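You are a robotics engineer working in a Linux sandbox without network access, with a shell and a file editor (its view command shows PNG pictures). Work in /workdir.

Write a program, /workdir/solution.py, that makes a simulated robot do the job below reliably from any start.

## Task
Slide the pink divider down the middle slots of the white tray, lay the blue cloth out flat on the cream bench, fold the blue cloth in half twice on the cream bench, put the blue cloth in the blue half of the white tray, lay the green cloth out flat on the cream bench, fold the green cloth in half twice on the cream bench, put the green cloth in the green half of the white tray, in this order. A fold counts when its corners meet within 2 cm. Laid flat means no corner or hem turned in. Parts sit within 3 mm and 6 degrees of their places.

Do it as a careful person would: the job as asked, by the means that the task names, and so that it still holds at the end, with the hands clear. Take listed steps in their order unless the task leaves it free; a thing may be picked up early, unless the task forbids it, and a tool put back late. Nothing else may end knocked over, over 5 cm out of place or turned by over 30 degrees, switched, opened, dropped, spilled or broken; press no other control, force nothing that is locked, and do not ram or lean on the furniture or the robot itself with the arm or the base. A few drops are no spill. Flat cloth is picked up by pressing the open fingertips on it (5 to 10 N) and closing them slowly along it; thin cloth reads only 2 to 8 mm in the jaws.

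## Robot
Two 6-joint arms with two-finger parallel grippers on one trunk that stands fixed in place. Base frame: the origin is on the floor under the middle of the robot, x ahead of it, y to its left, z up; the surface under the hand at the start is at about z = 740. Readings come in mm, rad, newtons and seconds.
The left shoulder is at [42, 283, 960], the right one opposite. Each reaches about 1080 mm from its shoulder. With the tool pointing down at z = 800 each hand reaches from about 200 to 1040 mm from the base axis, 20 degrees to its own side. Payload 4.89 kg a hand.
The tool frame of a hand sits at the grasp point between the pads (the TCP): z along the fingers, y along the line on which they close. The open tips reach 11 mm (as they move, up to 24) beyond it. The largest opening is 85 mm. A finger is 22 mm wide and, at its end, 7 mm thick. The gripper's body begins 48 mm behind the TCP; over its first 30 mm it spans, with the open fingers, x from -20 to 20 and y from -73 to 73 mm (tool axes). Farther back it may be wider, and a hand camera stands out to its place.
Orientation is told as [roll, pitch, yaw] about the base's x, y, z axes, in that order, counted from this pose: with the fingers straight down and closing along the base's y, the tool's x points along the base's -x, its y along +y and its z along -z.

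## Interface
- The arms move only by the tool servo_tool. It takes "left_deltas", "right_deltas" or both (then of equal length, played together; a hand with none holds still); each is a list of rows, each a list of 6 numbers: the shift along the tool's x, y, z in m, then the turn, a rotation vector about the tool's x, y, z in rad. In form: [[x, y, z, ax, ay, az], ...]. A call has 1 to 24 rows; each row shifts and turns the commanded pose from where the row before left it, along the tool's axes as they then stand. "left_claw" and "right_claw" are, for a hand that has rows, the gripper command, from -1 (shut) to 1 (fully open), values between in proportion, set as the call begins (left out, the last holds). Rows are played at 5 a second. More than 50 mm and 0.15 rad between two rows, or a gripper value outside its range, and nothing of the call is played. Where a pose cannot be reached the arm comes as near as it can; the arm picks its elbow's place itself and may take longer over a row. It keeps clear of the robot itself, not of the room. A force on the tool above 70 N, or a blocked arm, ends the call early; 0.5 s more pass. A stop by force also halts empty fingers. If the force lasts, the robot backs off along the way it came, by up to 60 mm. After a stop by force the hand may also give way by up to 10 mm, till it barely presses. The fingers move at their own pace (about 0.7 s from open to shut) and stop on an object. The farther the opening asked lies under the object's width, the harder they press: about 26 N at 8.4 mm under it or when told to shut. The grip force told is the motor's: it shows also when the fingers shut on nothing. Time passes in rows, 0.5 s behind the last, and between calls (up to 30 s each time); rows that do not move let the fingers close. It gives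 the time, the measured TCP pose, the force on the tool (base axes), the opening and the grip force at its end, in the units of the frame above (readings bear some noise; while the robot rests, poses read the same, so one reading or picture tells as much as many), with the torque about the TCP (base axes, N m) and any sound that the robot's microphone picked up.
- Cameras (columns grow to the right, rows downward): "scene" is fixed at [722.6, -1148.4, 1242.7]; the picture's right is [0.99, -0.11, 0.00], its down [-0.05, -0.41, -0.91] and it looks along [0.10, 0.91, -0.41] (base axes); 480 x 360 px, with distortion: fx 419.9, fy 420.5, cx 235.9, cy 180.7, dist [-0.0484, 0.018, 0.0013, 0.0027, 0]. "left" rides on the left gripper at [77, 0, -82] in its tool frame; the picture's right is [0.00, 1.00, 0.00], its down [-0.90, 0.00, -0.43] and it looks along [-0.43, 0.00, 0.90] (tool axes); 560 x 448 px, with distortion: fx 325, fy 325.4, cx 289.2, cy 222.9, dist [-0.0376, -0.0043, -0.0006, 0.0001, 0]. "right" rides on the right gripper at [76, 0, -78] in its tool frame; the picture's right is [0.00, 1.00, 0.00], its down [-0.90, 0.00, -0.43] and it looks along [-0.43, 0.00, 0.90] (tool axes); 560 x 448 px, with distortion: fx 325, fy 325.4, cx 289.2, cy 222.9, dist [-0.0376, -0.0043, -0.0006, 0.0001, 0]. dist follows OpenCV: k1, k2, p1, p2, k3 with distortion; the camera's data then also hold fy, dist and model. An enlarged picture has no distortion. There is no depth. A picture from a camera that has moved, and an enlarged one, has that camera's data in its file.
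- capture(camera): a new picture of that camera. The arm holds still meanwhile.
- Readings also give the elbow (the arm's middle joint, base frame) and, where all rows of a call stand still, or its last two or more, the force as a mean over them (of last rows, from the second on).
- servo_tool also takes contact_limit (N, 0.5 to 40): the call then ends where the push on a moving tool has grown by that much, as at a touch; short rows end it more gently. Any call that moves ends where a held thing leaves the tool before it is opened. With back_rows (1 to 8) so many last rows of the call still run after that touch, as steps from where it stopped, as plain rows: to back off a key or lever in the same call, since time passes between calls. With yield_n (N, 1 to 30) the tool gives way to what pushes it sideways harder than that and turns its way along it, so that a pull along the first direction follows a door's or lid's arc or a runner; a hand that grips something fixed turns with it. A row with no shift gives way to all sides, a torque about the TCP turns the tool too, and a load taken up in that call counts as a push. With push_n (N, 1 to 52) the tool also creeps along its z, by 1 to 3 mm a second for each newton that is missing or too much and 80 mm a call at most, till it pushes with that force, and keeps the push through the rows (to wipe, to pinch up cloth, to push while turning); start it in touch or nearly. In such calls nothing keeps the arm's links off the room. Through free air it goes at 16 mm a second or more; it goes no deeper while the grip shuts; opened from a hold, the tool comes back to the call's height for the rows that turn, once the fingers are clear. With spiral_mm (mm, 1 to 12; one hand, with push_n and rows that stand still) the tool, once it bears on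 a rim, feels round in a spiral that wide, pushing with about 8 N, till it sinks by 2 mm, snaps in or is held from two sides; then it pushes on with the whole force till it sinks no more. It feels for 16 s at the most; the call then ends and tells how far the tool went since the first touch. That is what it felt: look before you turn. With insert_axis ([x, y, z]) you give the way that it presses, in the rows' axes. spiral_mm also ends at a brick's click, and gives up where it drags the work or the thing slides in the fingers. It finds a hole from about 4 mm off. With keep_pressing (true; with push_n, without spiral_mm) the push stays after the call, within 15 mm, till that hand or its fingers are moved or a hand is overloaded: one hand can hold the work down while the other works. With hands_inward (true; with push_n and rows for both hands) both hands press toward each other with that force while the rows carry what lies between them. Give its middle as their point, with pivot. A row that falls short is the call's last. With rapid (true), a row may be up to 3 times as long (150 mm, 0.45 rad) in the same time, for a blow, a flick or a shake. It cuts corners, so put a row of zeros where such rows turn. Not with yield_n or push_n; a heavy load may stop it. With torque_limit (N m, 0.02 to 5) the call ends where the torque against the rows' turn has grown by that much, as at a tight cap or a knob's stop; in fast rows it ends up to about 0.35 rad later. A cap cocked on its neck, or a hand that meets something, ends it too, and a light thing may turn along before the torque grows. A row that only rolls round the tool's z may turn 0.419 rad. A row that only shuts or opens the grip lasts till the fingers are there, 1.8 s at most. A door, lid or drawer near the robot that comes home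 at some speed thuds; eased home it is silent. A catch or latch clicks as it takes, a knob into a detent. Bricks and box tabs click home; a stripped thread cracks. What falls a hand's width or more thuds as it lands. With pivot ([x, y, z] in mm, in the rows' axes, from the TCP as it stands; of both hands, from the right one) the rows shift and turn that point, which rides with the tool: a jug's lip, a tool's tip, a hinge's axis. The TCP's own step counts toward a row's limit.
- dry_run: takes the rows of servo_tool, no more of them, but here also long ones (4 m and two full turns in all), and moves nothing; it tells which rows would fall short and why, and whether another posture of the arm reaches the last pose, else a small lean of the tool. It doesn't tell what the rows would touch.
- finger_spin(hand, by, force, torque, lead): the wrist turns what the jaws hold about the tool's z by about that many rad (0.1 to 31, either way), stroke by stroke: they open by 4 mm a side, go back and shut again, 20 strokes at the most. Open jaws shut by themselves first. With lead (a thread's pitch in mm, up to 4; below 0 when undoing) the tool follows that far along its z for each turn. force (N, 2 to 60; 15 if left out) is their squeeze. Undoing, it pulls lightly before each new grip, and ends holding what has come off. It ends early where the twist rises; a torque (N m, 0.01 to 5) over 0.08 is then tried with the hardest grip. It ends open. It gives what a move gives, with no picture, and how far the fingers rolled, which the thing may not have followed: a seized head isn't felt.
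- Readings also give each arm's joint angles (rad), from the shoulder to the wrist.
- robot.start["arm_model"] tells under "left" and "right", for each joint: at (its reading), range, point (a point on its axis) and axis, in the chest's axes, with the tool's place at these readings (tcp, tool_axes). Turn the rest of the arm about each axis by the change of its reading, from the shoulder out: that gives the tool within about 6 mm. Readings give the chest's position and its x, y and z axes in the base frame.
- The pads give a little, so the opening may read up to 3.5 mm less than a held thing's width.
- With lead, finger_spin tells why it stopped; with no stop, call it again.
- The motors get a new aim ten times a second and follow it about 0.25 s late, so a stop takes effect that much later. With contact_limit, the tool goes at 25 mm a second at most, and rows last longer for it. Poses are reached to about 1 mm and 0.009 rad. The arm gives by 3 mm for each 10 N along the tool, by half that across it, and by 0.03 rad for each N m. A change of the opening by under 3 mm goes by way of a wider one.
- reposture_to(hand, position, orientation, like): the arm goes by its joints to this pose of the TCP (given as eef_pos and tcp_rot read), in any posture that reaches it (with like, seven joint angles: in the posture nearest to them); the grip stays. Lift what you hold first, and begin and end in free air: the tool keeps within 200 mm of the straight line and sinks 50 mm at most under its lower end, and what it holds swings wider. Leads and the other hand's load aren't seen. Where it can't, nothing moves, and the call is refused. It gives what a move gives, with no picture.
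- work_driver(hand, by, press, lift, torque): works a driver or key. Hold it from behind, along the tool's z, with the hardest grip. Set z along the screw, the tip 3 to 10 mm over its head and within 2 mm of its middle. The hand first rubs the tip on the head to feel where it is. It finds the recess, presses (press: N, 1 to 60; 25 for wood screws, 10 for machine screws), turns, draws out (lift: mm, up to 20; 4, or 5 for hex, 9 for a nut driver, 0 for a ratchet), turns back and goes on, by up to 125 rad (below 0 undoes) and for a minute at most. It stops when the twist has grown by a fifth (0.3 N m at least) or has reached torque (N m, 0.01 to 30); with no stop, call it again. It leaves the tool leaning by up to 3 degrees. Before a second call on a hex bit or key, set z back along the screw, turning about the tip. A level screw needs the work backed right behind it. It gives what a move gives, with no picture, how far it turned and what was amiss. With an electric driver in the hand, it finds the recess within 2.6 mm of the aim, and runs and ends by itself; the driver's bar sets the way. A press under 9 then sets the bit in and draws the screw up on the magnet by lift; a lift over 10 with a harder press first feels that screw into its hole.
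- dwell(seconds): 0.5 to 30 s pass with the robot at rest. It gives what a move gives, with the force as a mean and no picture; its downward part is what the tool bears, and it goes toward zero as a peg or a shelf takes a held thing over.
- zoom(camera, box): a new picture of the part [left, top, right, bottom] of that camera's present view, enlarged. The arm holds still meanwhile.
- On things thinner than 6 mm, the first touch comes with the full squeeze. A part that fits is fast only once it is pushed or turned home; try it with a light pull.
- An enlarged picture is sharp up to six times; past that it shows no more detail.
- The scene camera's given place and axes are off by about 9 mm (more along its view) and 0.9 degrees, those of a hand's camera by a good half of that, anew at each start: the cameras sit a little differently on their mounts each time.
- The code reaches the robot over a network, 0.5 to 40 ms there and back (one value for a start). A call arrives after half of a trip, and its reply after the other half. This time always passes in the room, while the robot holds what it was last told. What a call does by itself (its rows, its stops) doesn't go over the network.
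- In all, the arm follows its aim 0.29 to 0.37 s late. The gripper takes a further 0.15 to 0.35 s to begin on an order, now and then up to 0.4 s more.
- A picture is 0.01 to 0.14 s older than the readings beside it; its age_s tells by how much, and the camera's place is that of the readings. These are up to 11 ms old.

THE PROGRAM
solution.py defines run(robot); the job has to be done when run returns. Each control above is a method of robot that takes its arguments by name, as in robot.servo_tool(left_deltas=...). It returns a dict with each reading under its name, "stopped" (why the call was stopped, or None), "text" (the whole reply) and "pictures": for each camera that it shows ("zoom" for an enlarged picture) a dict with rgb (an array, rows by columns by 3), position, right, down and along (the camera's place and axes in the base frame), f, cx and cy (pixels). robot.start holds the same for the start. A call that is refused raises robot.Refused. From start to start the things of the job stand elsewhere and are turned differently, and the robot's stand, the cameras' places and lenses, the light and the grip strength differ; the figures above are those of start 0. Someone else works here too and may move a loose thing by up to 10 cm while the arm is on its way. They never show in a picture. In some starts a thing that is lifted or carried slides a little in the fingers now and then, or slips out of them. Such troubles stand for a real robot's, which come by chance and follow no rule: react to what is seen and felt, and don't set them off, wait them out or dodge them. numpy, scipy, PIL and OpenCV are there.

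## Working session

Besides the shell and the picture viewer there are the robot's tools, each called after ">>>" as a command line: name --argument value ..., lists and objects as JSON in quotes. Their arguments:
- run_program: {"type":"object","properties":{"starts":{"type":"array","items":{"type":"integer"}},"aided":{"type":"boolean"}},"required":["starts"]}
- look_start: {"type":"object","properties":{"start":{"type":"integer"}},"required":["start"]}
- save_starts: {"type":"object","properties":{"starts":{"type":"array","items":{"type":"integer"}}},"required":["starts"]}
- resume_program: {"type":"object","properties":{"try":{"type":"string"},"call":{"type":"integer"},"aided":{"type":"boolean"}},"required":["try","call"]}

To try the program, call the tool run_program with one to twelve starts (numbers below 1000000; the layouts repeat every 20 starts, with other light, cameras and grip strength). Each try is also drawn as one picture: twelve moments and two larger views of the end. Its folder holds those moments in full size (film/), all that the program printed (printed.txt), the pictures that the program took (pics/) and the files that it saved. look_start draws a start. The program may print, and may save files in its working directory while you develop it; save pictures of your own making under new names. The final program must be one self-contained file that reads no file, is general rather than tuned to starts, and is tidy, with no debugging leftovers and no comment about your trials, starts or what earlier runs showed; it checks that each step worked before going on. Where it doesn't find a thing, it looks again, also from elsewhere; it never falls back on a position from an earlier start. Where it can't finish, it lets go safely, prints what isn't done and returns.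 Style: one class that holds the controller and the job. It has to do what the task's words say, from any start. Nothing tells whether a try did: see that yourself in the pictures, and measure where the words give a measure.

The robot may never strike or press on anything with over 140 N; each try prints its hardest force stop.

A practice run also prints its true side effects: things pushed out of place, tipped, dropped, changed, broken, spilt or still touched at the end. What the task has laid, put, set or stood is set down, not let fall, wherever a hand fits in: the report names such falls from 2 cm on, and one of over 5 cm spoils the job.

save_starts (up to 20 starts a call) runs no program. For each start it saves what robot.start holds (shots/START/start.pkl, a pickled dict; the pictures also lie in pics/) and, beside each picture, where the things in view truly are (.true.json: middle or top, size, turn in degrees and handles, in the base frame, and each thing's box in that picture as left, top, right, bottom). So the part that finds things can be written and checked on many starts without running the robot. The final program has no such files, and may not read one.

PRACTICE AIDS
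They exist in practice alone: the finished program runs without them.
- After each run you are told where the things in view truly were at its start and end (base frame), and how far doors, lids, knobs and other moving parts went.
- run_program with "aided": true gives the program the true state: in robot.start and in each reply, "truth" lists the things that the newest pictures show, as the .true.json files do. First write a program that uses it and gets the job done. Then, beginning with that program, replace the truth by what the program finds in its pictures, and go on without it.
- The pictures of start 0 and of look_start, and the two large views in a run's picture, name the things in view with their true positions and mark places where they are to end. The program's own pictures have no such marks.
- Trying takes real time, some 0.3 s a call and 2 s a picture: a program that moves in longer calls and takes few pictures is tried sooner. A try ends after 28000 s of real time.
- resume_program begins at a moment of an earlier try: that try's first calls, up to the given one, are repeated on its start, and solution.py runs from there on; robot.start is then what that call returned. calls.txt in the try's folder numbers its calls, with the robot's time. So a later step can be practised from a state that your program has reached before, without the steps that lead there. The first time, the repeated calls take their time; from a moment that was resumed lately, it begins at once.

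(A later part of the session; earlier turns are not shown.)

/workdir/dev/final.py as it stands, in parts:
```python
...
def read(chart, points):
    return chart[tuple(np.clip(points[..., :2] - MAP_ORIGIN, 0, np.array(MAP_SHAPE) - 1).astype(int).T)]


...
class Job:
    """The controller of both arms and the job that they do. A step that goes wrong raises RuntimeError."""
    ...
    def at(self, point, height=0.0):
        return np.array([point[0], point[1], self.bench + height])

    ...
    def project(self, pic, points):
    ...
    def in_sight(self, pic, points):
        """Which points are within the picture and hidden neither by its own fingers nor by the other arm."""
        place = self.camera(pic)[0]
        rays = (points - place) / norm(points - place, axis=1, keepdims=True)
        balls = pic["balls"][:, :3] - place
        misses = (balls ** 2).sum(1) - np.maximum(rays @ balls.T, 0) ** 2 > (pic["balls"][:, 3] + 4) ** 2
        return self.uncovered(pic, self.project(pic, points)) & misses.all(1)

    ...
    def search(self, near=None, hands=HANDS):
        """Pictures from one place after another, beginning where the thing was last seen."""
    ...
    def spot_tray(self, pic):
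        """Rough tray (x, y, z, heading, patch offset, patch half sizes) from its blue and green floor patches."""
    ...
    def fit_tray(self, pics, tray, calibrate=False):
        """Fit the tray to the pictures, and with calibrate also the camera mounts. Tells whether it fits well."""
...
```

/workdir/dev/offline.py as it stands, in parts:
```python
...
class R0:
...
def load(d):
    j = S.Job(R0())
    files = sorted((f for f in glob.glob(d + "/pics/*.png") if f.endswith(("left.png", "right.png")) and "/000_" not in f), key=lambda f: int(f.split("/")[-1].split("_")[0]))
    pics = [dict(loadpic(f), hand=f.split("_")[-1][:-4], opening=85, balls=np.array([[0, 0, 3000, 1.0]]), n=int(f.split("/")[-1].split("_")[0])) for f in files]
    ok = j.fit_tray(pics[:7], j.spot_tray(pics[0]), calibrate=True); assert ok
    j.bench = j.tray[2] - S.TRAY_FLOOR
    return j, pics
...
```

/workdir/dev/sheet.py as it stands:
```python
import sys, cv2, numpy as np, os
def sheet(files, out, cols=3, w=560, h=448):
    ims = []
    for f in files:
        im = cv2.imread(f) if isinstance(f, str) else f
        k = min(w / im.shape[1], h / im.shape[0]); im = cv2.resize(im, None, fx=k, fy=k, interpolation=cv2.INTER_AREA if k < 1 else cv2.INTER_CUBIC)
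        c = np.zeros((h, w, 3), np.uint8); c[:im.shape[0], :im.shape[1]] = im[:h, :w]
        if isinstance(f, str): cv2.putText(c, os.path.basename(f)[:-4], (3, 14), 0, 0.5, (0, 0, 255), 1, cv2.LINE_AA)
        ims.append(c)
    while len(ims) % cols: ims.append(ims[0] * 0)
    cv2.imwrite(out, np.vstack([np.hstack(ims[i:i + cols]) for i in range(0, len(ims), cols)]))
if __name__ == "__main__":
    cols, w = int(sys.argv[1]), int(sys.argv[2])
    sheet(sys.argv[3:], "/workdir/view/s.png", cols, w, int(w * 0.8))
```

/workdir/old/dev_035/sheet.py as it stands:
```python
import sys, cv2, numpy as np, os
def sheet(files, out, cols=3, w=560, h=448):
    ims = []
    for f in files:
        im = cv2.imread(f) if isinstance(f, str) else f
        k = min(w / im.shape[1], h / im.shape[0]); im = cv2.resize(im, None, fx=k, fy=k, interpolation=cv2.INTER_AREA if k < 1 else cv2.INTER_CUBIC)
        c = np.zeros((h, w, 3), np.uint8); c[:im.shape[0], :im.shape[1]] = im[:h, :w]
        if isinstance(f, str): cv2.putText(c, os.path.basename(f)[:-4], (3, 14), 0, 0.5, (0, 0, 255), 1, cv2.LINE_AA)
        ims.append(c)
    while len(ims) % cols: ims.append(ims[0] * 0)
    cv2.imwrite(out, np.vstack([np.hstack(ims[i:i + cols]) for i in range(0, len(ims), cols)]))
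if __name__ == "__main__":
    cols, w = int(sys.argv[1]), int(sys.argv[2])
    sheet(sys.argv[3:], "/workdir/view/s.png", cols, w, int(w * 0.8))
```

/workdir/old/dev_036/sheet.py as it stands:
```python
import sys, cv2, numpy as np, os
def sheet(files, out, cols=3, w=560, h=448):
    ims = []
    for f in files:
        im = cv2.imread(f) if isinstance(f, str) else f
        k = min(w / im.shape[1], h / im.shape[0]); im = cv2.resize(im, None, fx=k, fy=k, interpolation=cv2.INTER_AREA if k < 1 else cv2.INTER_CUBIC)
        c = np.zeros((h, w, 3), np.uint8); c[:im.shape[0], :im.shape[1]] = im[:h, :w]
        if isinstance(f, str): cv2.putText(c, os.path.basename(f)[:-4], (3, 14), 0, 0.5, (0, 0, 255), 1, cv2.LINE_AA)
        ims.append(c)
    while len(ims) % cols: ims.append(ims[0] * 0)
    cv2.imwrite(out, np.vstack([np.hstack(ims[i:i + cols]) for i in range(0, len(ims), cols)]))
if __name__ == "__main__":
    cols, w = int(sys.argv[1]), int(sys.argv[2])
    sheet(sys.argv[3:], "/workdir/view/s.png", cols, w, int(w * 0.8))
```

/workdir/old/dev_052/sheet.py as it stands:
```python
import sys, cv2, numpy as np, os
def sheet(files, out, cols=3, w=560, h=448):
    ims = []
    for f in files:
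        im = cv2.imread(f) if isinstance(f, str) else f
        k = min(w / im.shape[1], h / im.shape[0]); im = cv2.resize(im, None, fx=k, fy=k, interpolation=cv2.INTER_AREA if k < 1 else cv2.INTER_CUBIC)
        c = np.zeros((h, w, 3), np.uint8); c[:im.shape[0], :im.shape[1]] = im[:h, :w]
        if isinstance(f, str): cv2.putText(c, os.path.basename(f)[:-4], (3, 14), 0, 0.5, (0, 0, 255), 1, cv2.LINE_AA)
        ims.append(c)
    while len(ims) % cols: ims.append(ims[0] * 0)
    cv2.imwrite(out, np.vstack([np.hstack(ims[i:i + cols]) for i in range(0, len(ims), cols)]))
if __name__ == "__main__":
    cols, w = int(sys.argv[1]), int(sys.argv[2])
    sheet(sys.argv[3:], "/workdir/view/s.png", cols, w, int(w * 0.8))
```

View /workdir/view/s.png

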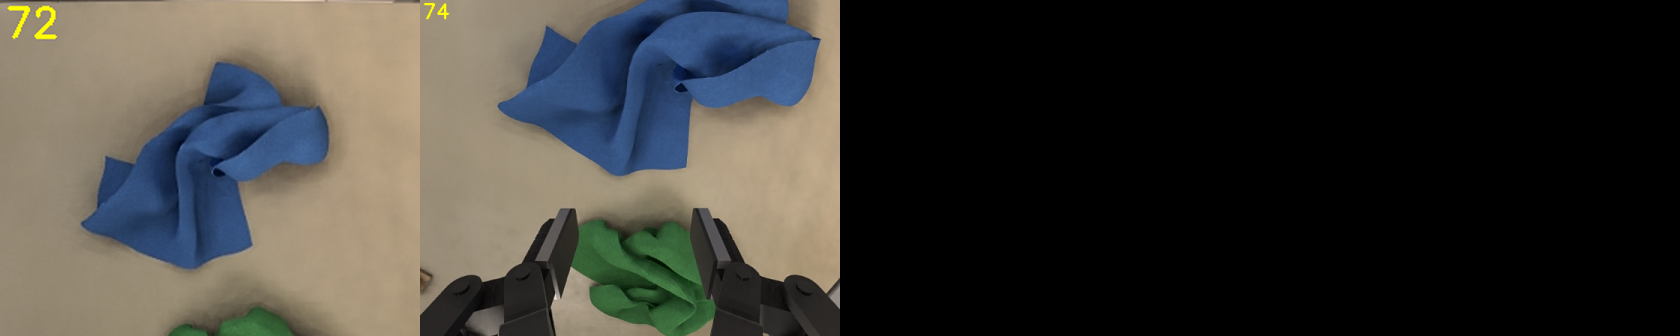

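View /workdir/runs/085_start440/film.png

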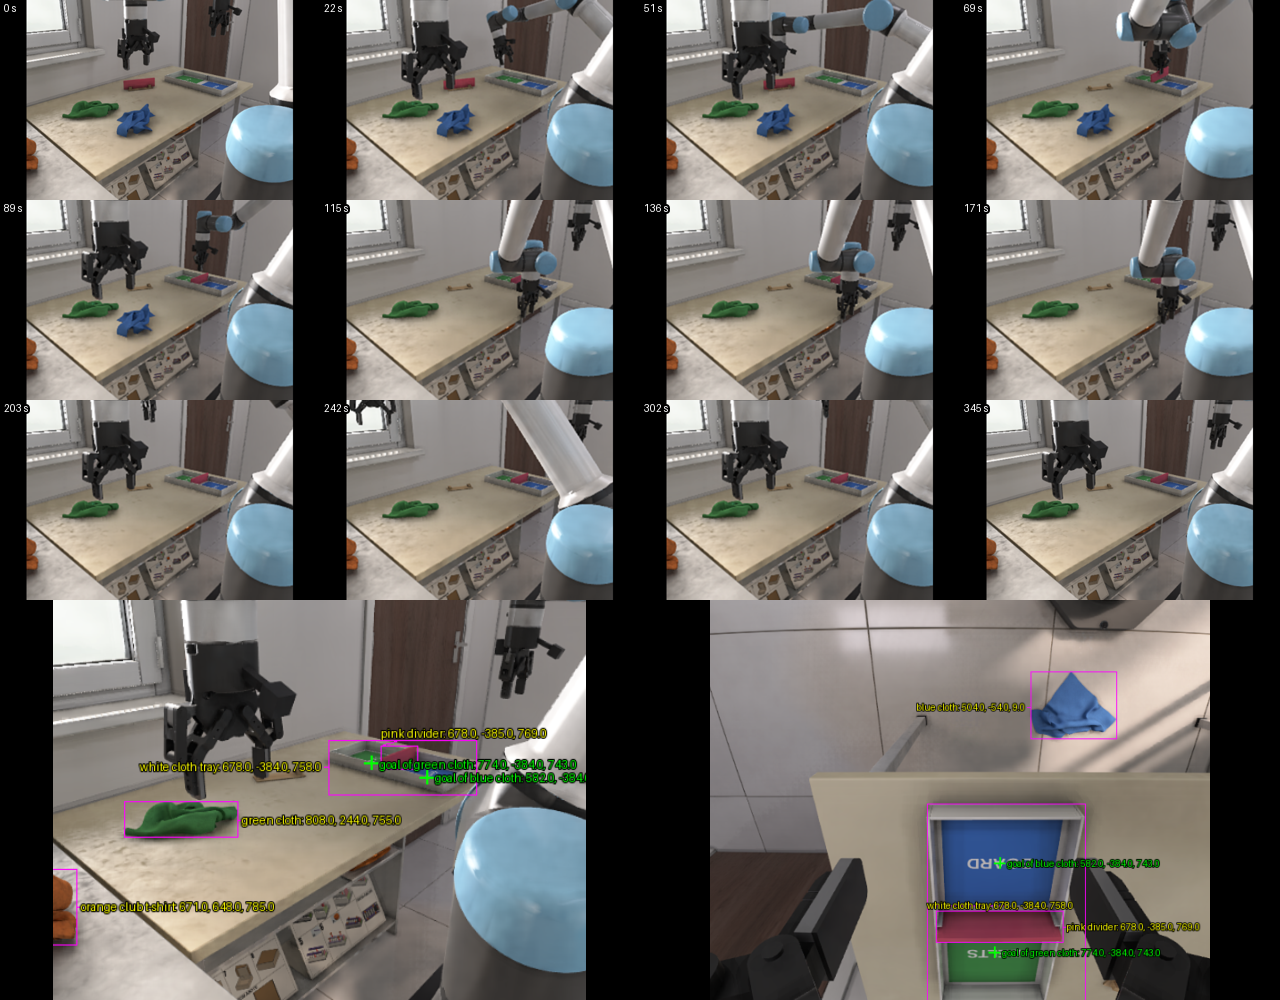

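```bash
cd /workdir/dev; grep -n "def \|edge" final.py | head -150; cmp final.py ../solution.py && echo same
```

```text
3:The bench's front edge does much of the work: a crumpled cloth is slid over it until its folds have dropped open,
56:def unit(v):
60:def spin(axis, degrees):
64:def turn_between(before, after):
69:def blend(before, after, share):
73:def heading(v):
77:def way(degrees):
81:def wrap(degrees, period=360.0, about=0.0):
86:def attitude(yaw=0.0, pitch=0.0, roll=0.0):
90:def leaned(axes, toward, degrees):
95:def shortening(opening):
100:def touching(axes, opening):
105:def fit_line(points):
112:def crossing(first, second):
118:def rectangle(centre, degrees, half):
122:def area(ring):
126:def paint(chart, ring, value):
130:def footprint(*rings):
137:def depths(chart, metric=cv2.DIST_L2):
142:def read(chart, points):
146:def facing(corners, outward):
152:def outer_contours(mask):
156:def colour_mask(rgb, colour):
167:def smooth(view, chart):
177:    def __init__(self, robot):
182:        self.tray = self.edge = self.inward = None
191:    def axes(self, hand):
194:    def tip(self, hand):
197:    def opening(self, hand):
200:    def at(self, point, height=0.0):
203:    def cells(self, chart):
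207:    def pose(self, hand):
210:    def arm(self, hand, pose):
232:    def clearance(self, poses):
236:    def reaches(self, hand, pose, spare=10.0):
240:    def servo(self, rows, jaws=None, **options):
246:    def tracks(self, paths, speed=235.0, ease=False):
272:    def fault(self, tracks):
285:    def play(self, stages, **options):
289:    def rise(self, hands, height, **options):
292:    def move(self, paths, speed=235.0, ease=False, rest=0, jaws=None, **options):
311:    def routes(self, goals):
324:    def parked(self, hand):
327:    def travel(self, goals, **options):
334:    def set_jaws(self, jaws, rest=4, **options):
337:    def alone(self, goals, **options):
341:    def let_go(self, hands, width=40, back=0):
350:    def look(self, hand):
355:    def vantage(self, hand, point, distance, yaw, lean):
365:    def watch(self, hand, point, distance, yaw=0.0, lean=0.0, height=0.0):
374:    def camera(self, pic):
380:    def project(self, pic, points):
391:    def uncovered(self, pic, pixels):
397:    def in_sight(self, pic, points):
405:    def plan_view(self, pic, height=1.0, step=1):
411:    def blobs(self, mask, step=1, least=500):
416:    def search(self, near=None, hands=HANDS):
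428:    def spot_tray(self, pic):
442:    def patch_rims(self, tray):
451:    def patch_edges(self, pic, tray, span):
474:    def fit_tray(self, pics, tray, calibrate=False):
480:        def errors(values):
485:                      for pic, (uv, normals, good) in zip(pics, edges)]
489:            edges = [self.patch_edges(pic, state[:7], span) for pic in pics]
496:    def calibrate(self):
517:    def find_tray(self, hand):
528:    def tray_hand(self):
531:    def tray_ring(self, margin=0.0):
534:    def compartment(self, colour):
537:    def square(self, colour, half):
540:    def tray_walls(self):
543:    def find_edge(self, pics):
544:        """A point on the bench's front edge and the way inward, from the step between dark floor and pale bench."""
561:    def obstacles(self, name):
565:    def work_spot(self, name, half_depth=165, half_width=165):
574:    def survey(self):
575:        """Map the cloths, the bench's front edge and as much of its top as the things on it show to be there."""
582:        self.edge, self.inward = self.find_edge(pics)
585:        ends = self.edge + np.outer([runs.min() - 30, runs.max() + 30], along)
590:    def outline(self, pic, colour):
604:    def shade(self, pic, points):
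610:    def hem_direction(self, pic, ring):
624:            near, far = (self.shade(pic, [point + run * edge + side * np.cross(edge, UP)
625:                                          for run in range(5, 36, 3) for side, edge in ((out, a), (-out, b))])
634:    def extremes(self, ring):
640:    def quad(self, ring, share=7 / 8):
654:    def find_cloth(self, colour):
667:    def coloured(self, hand, colour, ring):
674:    def unmoved(self, colour, hand):
683:    def pink_extremes(self, pic):
696:    def overshoot(self, pic, extremes, centre, axes):
701:    def fit_divider(self, pics, centre, axes, slack):
705:        def pose(values):
709:        def errors(values):
718:    def find_divider(self, near):
737:    def slot(self):
741:    def divider_grip(self, centre, axes):
742:        """The most upright grip on the top edge that reaches both the standing divider and the slots."""
757:    def take_divider(self, centre, axes):
774:    def placing(self, hold, centre, axes):
779:    def check_hold(self, hand, hold, turn):
794:    def slide_in(self, hand, hold, turn, aside):
799:        def pose(height, along=0.0, tilt=0.0):
825:    def stand_divider(self, hand, hold):
834:    def lying_grip(self, centre, axes):
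851:    def lift_lying_divider(self, centre, axes):
866:    def hand_over(self, giver, offset):
867:        """Pass the long edge of the divider, held across its width, to the other hand, and stand it on the bench."""
881:    def in_slots(self, centre, axes):
889:    def press_home(self):
903:    def bring_divider(self, hand, hold, turn):
912:    def insert_divider(self):
932:    def pressing(self, grips, gap, height=0.0):
936:    def press(self, grips, gap, force, **options):
941:    def carry(self, stages, **options):
948:    def hoisted(self, hand, point, height, axes):
953:    def shake_out(self, colour, point):
971:    def inside(self, ring, inset):
978:    def unfold(self, colour):
985:    def pin(self, ring, outward):
998:    def sliding(self, point, yaw, pivot, path):
1013:    def slide(self, colour, gap, hand, poses):
1024:    def draw_in(self, hand, start, end):
1025:        """Draw the hanging cloth onto the bench step by step. If it catches on the edge, let it out again."""
1035:    def detour(self, colour, start, end):
1037:        def crowding(via):
1045:    def drape(self, colour, ring, outward):
1046:        """Pin one side of the cloth, slide the rest over the edge so that its folds drop open, and draw it back."""
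1051:        depth = (pinned - self.edge) @ self.inward
1063:    def flat_corners(self, ring):
1072:    def flatten(self, colour):
1073:        """Hang one side of the cloth after another over the edge until it lies flat. Gives its corners."""
1094:    def sides(self, colour, outward, size, slack):
1106:    def overhang(self, colour, near, far, reach):
1107:        """Slide the cloth until the side between its near corners stands this far out over the bench's edge."""
1112:        place = spot + ((self.edge - spot) @ self.inward + size[1] / 2 - reach) * self.inward
1117:            miss = np.abs((self.edge - near) @ self.inward - reach).max()
1127:        raise RuntimeError(f"the {colour} cloth would not lie at the bench's edge")
1129:    def scooping(self, grips, out, height, gap):
1130:        """The poses that hold the tips of the lower fingers this far out from the bench's edge and above it."""
1137:    def clamp(self, colour, grips):
1149:    def fold(self, colour, near, far, width):
1150:        """Clamp the near corners at the edge and lay them on the far ones. Gives the ends of crease and hems."""
1151:        def tool(hand, lean):
1154:        def stage(part, height, lean):
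1160:        rims = np.array([crossing((b, a - b), (self.edge, line)) for a, b in zip(near, far)])
1172:    def brush_corners(self, colour, hems):
1174:        def poses(inset, height):
1187:    def press_creases(self, colour, crease, hems):
1206:    def stow(self, colour, near, far):
same
```

```bash
cd /workdir/dev; python - <<'E'
import re
s=open('final.py').read()
for n in ['find_edge','slide','draw_in']:
    m=re.search(r'    def %s\(.*?(?=\n    def )'%n,s,re.S)
    print(m.group(0)); print()
E
cat offline.py
```

```text
    def find_edge(self, pics):
        """A point on the bench's front edge and the way inward, from the step between dark floor and pale bench."""
        reds = [np.log(cv2.GaussianBlur(pic["rgb"][..., 0].astype(np.float32), (0, 0), 1.0) + 4) for pic in pics]
        offsets, runs = np.arange(280, 700, 2.0), np.arange(-500, 500, 10)
        lines = []
        for turn in np.arange(-20, 20.1, 0.5):
            grid = self.at([0, 0]) + offsets[:, None, None] * way(turn) + runs[:, None] * way(turn + 90)
            points = grid.reshape(-1, 3)
            votes = np.zeros(len(points))
            for pic, red in zip(pics, reds):
                a, b, c, d = (map_coordinates(red, self.project(pic, points + side * way(turn)).T[::-1], order=1)
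                              for side in (-10, -3, 3, 10))
                votes += np.arcsinh(np.minimum(c - b, d - a) / 0.02) * self.in_sight(pic, points)
            votes = votes.reshape(len(offsets), -1).sum(1) * (offsets < (self.tray_ring() @ way(turn)[:2]).min() - 5)
            lines.append((votes.max(), offsets[votes.argmax()], turn))
        _, offset, turn = max(lines)
        return self.at(offset * way(turn)), way(turn)


    def slide(self, colour, gap, hand, poses):
        """Press the fingertips on the cloth and take it through these poses, unless it has been moved meanwhile."""
        self.alone(self.pressing({hand: poses[0]}, gap, 105), jaws={hand: gap}, rest=1)
        if not self.unmoved(colour, hand):
            return False
        self.press({hand: poses[0]}, gap, SLIDE_FORCE)
        sunk = self.tip(hand)[2] - self.bench
        path = [(self.at(point, sunk), axes) for point, axes in poses[1:]]
        self.move({hand: path}, speed=SLIDE_SPEED, rest=5, push_n=SLIDE_FORCE)
        return True


    def draw_in(self, hand, start, end):
        """Draw the hanging cloth onto the bench step by step. If it catches on the edge, let it out again."""
        for _ in range(80):
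            force, here = np.array(self.state[hand + "_ft_force"]), self.at(self.tip(hand))
            left = norm(end - here)
            if left < 5:
                return
            caught = -force @ self.inward > 1.7 + 0.25 * force[2]
            step = start - here if caught else min(left, 24) * unit(end - here)
            self.move({hand: (self.tip(hand) + step, None)}, speed=65, push_n=SLIDE_FORCE)


import sys, glob, json, cv2, numpy as np
sys.path.insert(0, '/workdir/dev')
import final as S
from pics import load as loadpic
from sheet import sheet
np.set_printoptions(precision=1, suppress=True, linewidth=200)
class R0:
    Refused = Exception; start = {}
def load(d):
    j = S.Job(R0())
    files = sorted((f for f in glob.glob(d + "/pics/*.png") if f.endswith(("left.png", "right.png")) and "/000_" not in f), key=lambda f: int(f.split("/")[-1].split("_")[0]))
    pics = [dict(loadpic(f), hand=f.split("_")[-1][:-4], opening=85, balls=np.array([[0, 0, 3000, 1.0]]), n=int(f.split("/")[-1].split("_")[0])) for f in files]
    ok = j.fit_tray(pics[:7], j.spot_tray(pics[0]), calibrate=True); assert ok
    j.bench = j.tray[2] - S.TRAY_FLOOR
    return j, pics
def crop(j, p, ring, corners, size=340):
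    v = j.plan_view(p)[:, :, ::-1].copy()
    if corners is not None: cv2.polylines(v, [np.round(corners[:, :2] - S.MAP_ORIGIN)[:, ::-1].astype(np.int32)], True, (0, 0, 255), 1)
    mid = (ring.min(0) + ring.max(0))[:2] / 2
    return cv2.getRectSubPix(v, (size, size), tuple((mid - S.MAP_ORIGIN)[::-1].tolist()))
if __name__ == "__main__":
    j, pics = load(glob.glob("/workdir/runs/" + sys.argv[1])[0]); col = sys.argv[2]; ims = []
    print(j.tray, j.bench)
    for p in pics:
        if p["n"] < int(sys.argv[3]) or p["n"] > int(sys.argv[4]) or p["position"][2] < 1150: continue
        try: ring = j.outline(p, col)
        except RuntimeError: continue
        c, m = j.quad(ring, 0.42)
        print(p["n"], p["hand"], np.linalg.norm(c - np.roll(c, 1, 0), axis=1), round(m, 1), round(S.area(ring) / 272 ** 2, 2))
        im = crop(j, p, ring, c if m < 30 else None); cv2.putText(im, str(p["n"]), (3, 24), 0, 0.9, (0, 255, 255), 2); ims.append(im)
    sheet(ims, "/workdir/view/s.png", 8, 220, 220)
```

```bash
cd /workdir/dev; sed -n 236,310p final.py; sed -n 395,410p final.py; sed -n 572,590p final.py; sed -n 930,946p final.py; sed -n 1043,1128p final.py; tail -60 final.py
```

```text
    def reaches(self, hand, pose, spare=10.0):
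        margin, roll, _ = self.arm(hand, pose)
        return margin > spare and abs(roll) < 165

    def servo(self, rows, jaws=None, **options):
        for hand, width in (jaws or {}).items():
            options[hand + "_claw"] = float(np.clip(2 * width / OPEN - 1, -1, 1))
        self.state = self.robot.servo_tool(**{h + "_deltas": r for h, r in rows.items()}, **options)
        return not self.state["stopped"]

    def tracks(self, paths, speed=235.0, ease=False):
        """The poses, row by row, that take the hands through these paths together. None keeps a point or axes."""
        poses = {}
        count = max(len(path) for path in paths.values())
        for hand, path in paths.items():
            poses[hand] = [self.pose(hand)]
            for point, axes in path + [(None, None)] * (count - len(path)):
                p, a = poses[hand][-1]
                poses[hand].append((p if point is None else np.array(point, float), a if axes is None else axes))
        lengths = np.full(count, 1e-6)
        for path in poses.values():
            for i, ((p, a), (q, b)) in enumerate(zip(path, path[1:])):
                shift = max(norm(q - p), norm(q - p - TIP * (b - a)[:, 2]))
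                lengths[i] = max(lengths[i], 5 * shift / speed, norm(turn_between(a, b)) / 0.145)
        ends = np.r_[0, np.cumsum(lengths)]
        ramp = [0.25, 0.55, 0.85] if ease else []
        steps = np.array(ramp + [1.0] * int(np.ceil(max(ends[-1] - 2 * sum(ramp), 0))) + ramp[::-1])
        marks = np.interp(np.r_[0, np.cumsum(steps)] / steps.sum() * ends[-1], ends, np.arange(count + 1))
        tracks = {hand: [] for hand in poses}
        for hand, path in poses.items():
            for mark in marks:
                i = min(int(mark), count - 1)
                (p, a), (q, b) = path[i], path[i + 1]
                tracks[hand].append((p + (q - p) * (mark - i), blend(a, b, mark - i)))
        return tracks

    def fault(self, tracks):
        """Why these tracks cannot be followed, or None if they can."""
        steps = [dict(zip(tracks, poses)) for poses in zip(*tracks.values())]
        gaps = [self.clearance(poses) for poses in steps]
        if min(gaps) < min(4.0, gaps[0] - 2):
            return "the hands would meet"
        for hand, track in tracks.items():
            margins, rolls = np.array([self.arm(hand, pose)[:2] for pose in track]).T
            rolls = np.abs(np.unwrap(rolls, period=360))
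            if margins.min() < min(2.0, margins[0] - 2) or rolls.max() > max(172, rolls[0] + 1):
                return f"the {hand} hand cannot reach"
        return None

    def play(self, stages, **options):
        """Pass through these stages, each of which gives a pose for every hand that moves."""
        return self.move({hand: [stage[hand] for stage in stages] for hand in stages[0]}, **options)

    def rise(self, hands, height, **options):
        return self.move({hand: (self.tip(hand) + height * UP, None) for hand in hands}, **options)

    def move(self, paths, speed=235.0, ease=False, rest=0, jaws=None, **options):
        """Follow these paths, then rest for so many rows. Tells whether the hands got there without being stopped."""
        paths = {h: p if isinstance(p, list) else [p] for h, p in paths.items()}
        for hand in jaws or {}:
            paths.setdefault(hand, [(None, None)])
        tracks = self.tracks(paths, speed, ease)
        fault = self.fault(tracks)
        if fault:
            raise RuntimeError(fault)
        rows = {hand: [np.r_[a.T @ (q - p - TIP * (b - a)[:, 2]) / 1000, turn_between(a, b)].tolist()
                       for (p, a), (q, b) in zip(track, track[1:])] + [[0.0] * 6] * rest
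                for hand, track in tracks.items()}
        for first in range(0, len(next(iter(rows.values()))), 24):
            if not self.servo({h: r[first:first + 24] for h, r in rows.items()}, jaws, **options):
                return False
            if "out of reach" in self.state["text"]:
                raise RuntimeError("a hand fell short of its aim")
        return True

        return (u > 4) & (u < columns - 5) & (v > 4) & (v < rows - 5) & ~fingers

    def in_sight(self, pic, points):
        """Which points are within the picture and hidden neither by its own fingers nor by the other arm."""
        place = self.camera(pic)[0]
        rays = (points - place) / norm(points - place, axis=1, keepdims=True)
        balls = pic["balls"][:, :3] - place
        misses = (balls ** 2).sum(1) - np.maximum(rays @ balls.T, 0) ** 2 > (pic["balls"][:, 3] + 4) ** 2
        return self.uncovered(pic, self.project(pic, points)) & misses.all(1)

    def plan_view(self, pic, height=1.0, step=1):
        """The picture as a chart of the plane this high above the bench, rows along x and columns along y."""
        x, y = np.mgrid[:MAP_SHAPE[0]:step, :MAP_SHAPE[1]:step]
        uv = self.project(pic, np.stack([x, y, 0 * x], -1) + self.at(MAP_ORIGIN, height)).astype(np.float32)
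        return cv2.remap(pic["rgb"], uv[..., 0], uv[..., 1], cv2.INTER_LINEAR)

        return self.cells(merit == merit.max())[0]

    def survey(self):
        """Map the cloths, the bench's front edge and as much of its top as the things on it show to be there."""
        views = ("right", (620, -130)), ("right", (540, -130)), ("left", (540, 200)), ("left", (730, 220))
        pics = [self.watch(hand, spot, 470) for hand, spot in views]
        for pic, colour in product(pics, COLOURS):
            with suppress(RuntimeError):
                ring = self.outline(pic, colour)
                self.things[colour] = max(ring, self.things.get(colour, ring), key=area)
        self.edge, self.inward = self.find_edge(pics)
        along = np.cross(UP, self.inward)
        runs = np.concatenate([ring[:, :2] @ along[:2] for ring in (self.tray_ring(), *self.things.values())])
        ends = self.edge + np.outer([runs.min() - 30, runs.max() + 30], along)
        paint(self.top, np.vstack([ends, ends[::-1] + 500 * self.inward]), 1)

    # Finding the cloths

    def outline(self, pic, colour):
    # Laying a cloth out flat

    def pressing(self, grips, gap, height=0.0):
        """The poses that hold the fingers, this far open, this high above the bench at these grips."""
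        return {hand: (self.at(point, touching(axes, gap) + height), axes) for hand, (point, axes) in grips.items()}

    def press(self, grips, gap, force, **options):
        self.move(self.pressing(grips, gap, 14), jaws=dict.fromkeys(grips, gap), speed=120)
        self.move(self.pressing(grips, gap), contact_limit=force)
        self.set_jaws(dict.fromkeys(grips, gap), rest=2, push_n=force, **options)

    def carry(self, stages, **options):
        """Pass through these stages, checking before and after that the fingers hold the cloth."""
        if min(map(self.opening, stages[0])) < CLOTH_IN_JAWS:
            raise RuntimeError("the cloth is not in the fingers")
        if not self.play(stages, **options) or min(map(self.opening, stages[0])) < CLOTH_IN_JAWS:
            raise RuntimeError("the cloth slipped from the fingers")
        return min([(start + end) / 2, start + step, end - step], key=crowding)

    def drape(self, colour, ring, outward):
        """Pin one side of the cloth, slide the rest over the edge so that its folds drop open, and draw it back."""
        point, gap = self.pin(ring, outward)
        middle, spot = (ring.min(0) + ring.max(0)) / 2, self.work_spot(colour, 190, 190)
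        turn = wrap(heading(-self.inward) - heading(outward))
        pinned = spot + spin(UP, turn) @ (point - middle)
        depth = (pinned - self.edge) @ self.inward
        room = depths(self.obstacles(colour) == 0)
        bar = pinned + np.outer(np.linspace(-HEM, HEM, 15) / 2, np.cross(UP, self.inward))
        back = next((d for d in range(240, 310, 5) if read(room, bar + (d + 35 - depth) * self.inward).min() < 5), 310)
        path = [(self.detour(colour, middle, spot), 0), (spot, 0)]
        path += [(spot + (d - depth) * self.inward, turn) for d in (depth, DRAPE_MARGIN, back)]
        hand, poses = self.sliding(point, heading(outward), middle, path)
        if self.slide(colour, gap, hand, poses[:-1]):
            self.draw_in(hand, poses[-2][0], poses[-1][0])
            self.rise([hand], 70)
            self.things[colour] = ring - ring.mean(0) + pinned + (back - depth - 0.45 * HEM) * self.inward

    def flat_corners(self, ring):
        """The corners of the cloth if it lies open and flat, with no tip tucked in."""
        corners, misfit = self.quad(ring)
        sides = norm(corners - np.roll(corners, 1, 0), axis=1)
        diagonals = norm(corners[:2] - corners[2:], axis=1)
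        blunt = norm(ring[:, None] - self.quad(ring, 0.25)[0], axis=2).min(0).max()
        square = misfit < 11 and blunt < 6.5 and np.ptp(sides) < 15 and np.ptp(diagonals) < 15
        return corners if square and area(ring) > 0.965 * HEM ** 2 else None

    def flatten(self, colour):
        """Hang one side of the cloth after another over the edge until it lies flat. Gives its corners."""
        sizes = []
        for _ in range(20):
            pic, ring = self.find_cloth(colour)
            flat = self.flat_corners(ring)
            if flat is not None:
                return flat
            sizes.append(area(ring) / HEM ** 2)
            hem = self.hem_direction(pic, ring)
            if len(sizes) == 1 or len(sizes) == 2 and hem @ self.inward > -0.8:
                self.drape(colour, ring, hem)
            elif len(sizes) > 9 or len(sizes) > 3 and sizes[-1] < min(0.62, sizes[-4] + 0.05):
                self.unfold(colour)
                sizes = []
            else:
                turn = cv2.minAreaRect(ring[:, :2].astype(np.float32))[2]
                self.drape(colour, ring, way(wrap(turn, 90, heading(self.inward) - 90)))
        raise RuntimeError(f"the {colour} cloth would not lie flat")

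    # Folding a cloth and putting it away

    def sides(self, colour, outward, size, slack):
        """The outward and the opposite corners of the cloth, which must look smooth and this wide and deep."""
        pic, ring = self.find_cloth(colour)
        corners, misfit = self.quad(ring, 0.42)
        near, far = facing(corners, outward)
        excess = norm([near[0] - near[1], far[0] - far[1], *(near - far)], axis=1) - np.repeat(size, 2)
        if misfit > slack or excess.max() > max(slack, 12) or excess.min() < -24:
            raise RuntimeError(f"the {colour} cloth does not lie neatly")
        if not smooth(self.plan_view(pic), depths(footprint(ring)) > 23):
            raise RuntimeError(f"a layer of the {colour} cloth is turned back")
        return near, far

    def overhang(self, colour, near, far, reach):
        """Slide the cloth until the side between its near corners stands this far out over the bench's edge."""
        line = np.cross(UP, self.inward)
        lengths = norm(near - far, axis=1)
        size = norm(far[0] - far[1]), lengths.mean()
        spot = self.work_spot(colour, 125, 165)
        place = spot + ((self.edge - spot) @ self.inward + size[1] / 2 - reach) * self.inward
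        for attempt in range(5):
            middle = (near + far).mean(0) / 2
            outward = unit((near - far).sum(0) + np.cross(UP, (near + far)[0] - (near + far)[1]))
            turn = wrap(heading(-self.inward) - heading(outward))
            miss = np.abs((self.edge - near) @ self.inward - reach).max()
            if miss < 5 + 2 * attempt and abs(turn) < 4 and abs((place - middle) @ line) < 25:
                return near, far
            path = [(spot, turn), (place, turn)] if abs(turn) > 45 else [(place, turn)]
            hand, poses = self.sliding(middle, heading(outward) + 90 * (size[1] > 1.5 * size[0]), middle, path)
            if self.slide(colour, 80, hand, poses):
                self.rise([hand], 70)
                self.things[colour], outward = self.things[colour] - middle + place, -self.inward
            near, far = self.sides(colour, outward, size, 22)
            near = far + [length * unit(a - b) for length, a, b in zip(lengths, near, far)]
        raise RuntimeError(f"the {colour} cloth would not lie at the bench's edge")

        """Take the cloth back to the bench if any of it lies in or on the tray."""
        mask = self.inspect(colour)[0]
        if (mask & footprint(self.tray_ring())).sum() > 500:
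            depth = depths(mask & self.top) * (depths(self.tray_walls() == 0) > 42)
            if not depth.any():
                raise RuntimeError(f"the {colour} cloth is caught on the tray's wall")
            self.shake_out(colour, self.cells(depth == depth.max())[0])

    # The whole job

    def put_down(self):
        """Lower onto the bench whatever the hands still hold, and let go."""
        for hand in sorted(self.held, key=self.opening):
            if len(self.held) == 1 and self.opening(hand) > CLOTH_IN_JAWS and self.tip(hand)[2] > self.bench + 40:
                upright = attitude(heading(-self.axes(hand)[:, 0]))
                self.alone({hand: (self.work_spot(self.held[hand]) + 75 * UP, upright)}, speed=120)
                self.rise([hand], -65, contact_limit=4)
            self.let_go([hand])

    def put_away(self, colour):
        """Flatten, fold and stow the cloth, starting over with it whenever a check fails."""
        for attempt in range(5):
            try:
                if attempt:
                    self.retrieve(colour)
                near, far = facing(self.flatten(colour), -self.inward)
                self.done.add(FLATTEN.format(colour))
                crease, hems = self.fold(colour, near, far, HEM)
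                crease, hems = self.brush_corners(colour, hems)
                crease, hems = self.fold(colour, *np.stack([hems, crease], 1), HEM / 2)
                crease, hems = self.press_creases(colour, crease, hems)
                self.done.add(FOLD.format(colour))
                self.stow(colour, hems[::-1], crease[::-1])
                if not self.inspect(colour)[1]:
                    raise RuntimeError(f"the {colour} cloth does not lie neatly in the tray")
                self.done.add(STOW.format(colour))
                return
            except RuntimeError as trouble:
                print(f"Starting over: {trouble}.")
                self.done -= {FLATTEN.format(colour), FOLD.format(colour)}
                self.put_down()
        raise RuntimeError(f"the {colour} cloth could not be put away")

    def run(self):
        try:
            self.calibrate()
            self.survey()
            self.insert_divider()
            self.done.add(DIVIDE)
            for colour in COLOURS:
                self.put_away(colour)
        except (RuntimeError, self.robot.Refused) as trouble:
            print(f"Stopped: {trouble}. Not done: {'; '.join(step for step in STEPS if step not in self.done)}.")
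        with suppress(RuntimeError, self.robot.Refused):
            self.put_down()
            self.alone({})


def run(robot):
    Job(robot).run()
```

```bash
cd /workdir/dev; cat > edgecache.py <<'E'
from offline import *
import pickle, os, time
def load11(d):
    j = S.Job(R0())
    files = sorted((f for f in glob.glob(d + "/pics/*.png") if f.endswith(("left.png", "right.png")) and "/000_" not in f), key=lambda f: int(f.split("/")[-1].split("_")[0]))[:11]
    pics = [dict(loadpic(f), hand=f.split("_")[-1][:-4], opening=85, balls=np.array([[0, 0, 3000, 1.0]])) for f in files]
    ok = j.fit_tray(pics[:7], j.spot_tray(pics[0]), calibrate=True); assert ok
    j.bench = j.tray[2] - S.TRAY_FLOOR
    return j, pics[7:11]
if __name__=="__main__":
    ds = [d for r in ("085","082","081","080") for d in sorted(glob.glob(f"/workdir/runs/{r}_start*")) if os.path.isdir(d)]
    ds.sort(key=lambda d: not d.endswith("440"))
    os.makedirs("/tmp/ec",exist_ok=True)
    for d in ds[int(sys.argv[1])::2]:
        t=time.time()
        j,p=load11(d); j.robot=None
        pickle.dump((j,p),open("/tmp/ec/"+d.split("/")[-1]+".tmp","wb")); os.rename("/tmp/ec/"+d.split("/")[-1]+".tmp","/tmp/ec/"+d.split("/")[-1]+".pkl"); print(d,time.time()-t,flush=True)
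E
export OMP_NUM_THREADS=1 OPENBLAS_NUM_THREADS=1
(python edgecache.py 0 > /tmp/ec0.log 2>&1 &) ; (python edgecache.py 1 > /tmp/ec1.log 2>&1 &) ; sleep 8
python - <<'E'
from offline import *
import pickle
j,p=pickle.load(open("/tmp/ec/085_start440.pkl","rb"))
sheet([x["rgb"][:,:,::-1].copy() for x in p],"/workdir/view/s.png",2,560,448)
for pic in p:
    print("pic")
    for x in range(400,480,6):
        pts=j.at([0,0])+np.array([[x,y,0] for y in range(-400,400,10)],float)
        ok=j.in_sight(pic,pts)
        if ok.sum()<3: continue
        uv=np.round(j.project(pic,pts[ok])).astype(int)
        print(x,ok.sum(),np.median(pic["rgb"][uv[:,1],uv[:,0]],0),end="; ")
E
cat /tmp/ec0.log
```

```text
pic
454 8 [220.5 202.5 183.5]; 460 63 [161. 151. 133.]; 466 63 [161. 150. 132.]; 472 63 [161. 150. 131.]; 478 63 [163. 151. 134.]; pic
400 63 [174. 162. 156.]; 406 64 [173.5 162.  156.5]; 412 64 [174. 162. 157.]; 418 64 [168.5 157.  149. ]; 424 64 [172.  160.5 155. ]; 430 64 [171.  160.  154.5]; 436 64 [185.5 169.5 160. ]; 442 64 [191.  174.5 163.5]; 448 64 [193.5 176.  166.5]; 454 64 [180.  165.  151.5]; 460 65 [165. 155. 136.]; 466 65 [165. 153. 136.]; 472 65 [165. 154. 135.]; 478 65 [165. 152. 135.]; pic
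400 58 [151.  138.5 131. ]; 406 58 [150.5 137.5 130.5]; 412 59 [150. 139. 130.]; 418 59 [148. 137. 129.]; 424 59 [148. 137. 130.]; 430 59 [153. 139. 130.]; 436 59 [158. 142. 132.]; 442 59 [162. 145. 136.]; 448 59 [166. 148. 140.]; 454 59 [148. 134. 119.]; 460 60 [156. 141. 120.]; 466 60 [157. 142. 120.]; 472 60 [157.5 142.5 120. ]; 478 60 [159.  143.5 122. ]; pic
/workdir/runs/085_start440 0.8337454795837402
/workdir/runs/085_start438 0.8558199405670166
/workdir/runs/085_start441 0.9491496086120605
/workdir/runs/085_start443 1.0061030387878418
/workdir/runs/085_start445 0.8974907398223877
/workdir/runs/085_start447 0.908278226852417
/workdir/runs/082_start425 0.9315943717956543
/workdir/runs/082_start427 0.8572163581848145
/workdir/runs/082_start429 0.8117918968200684
```

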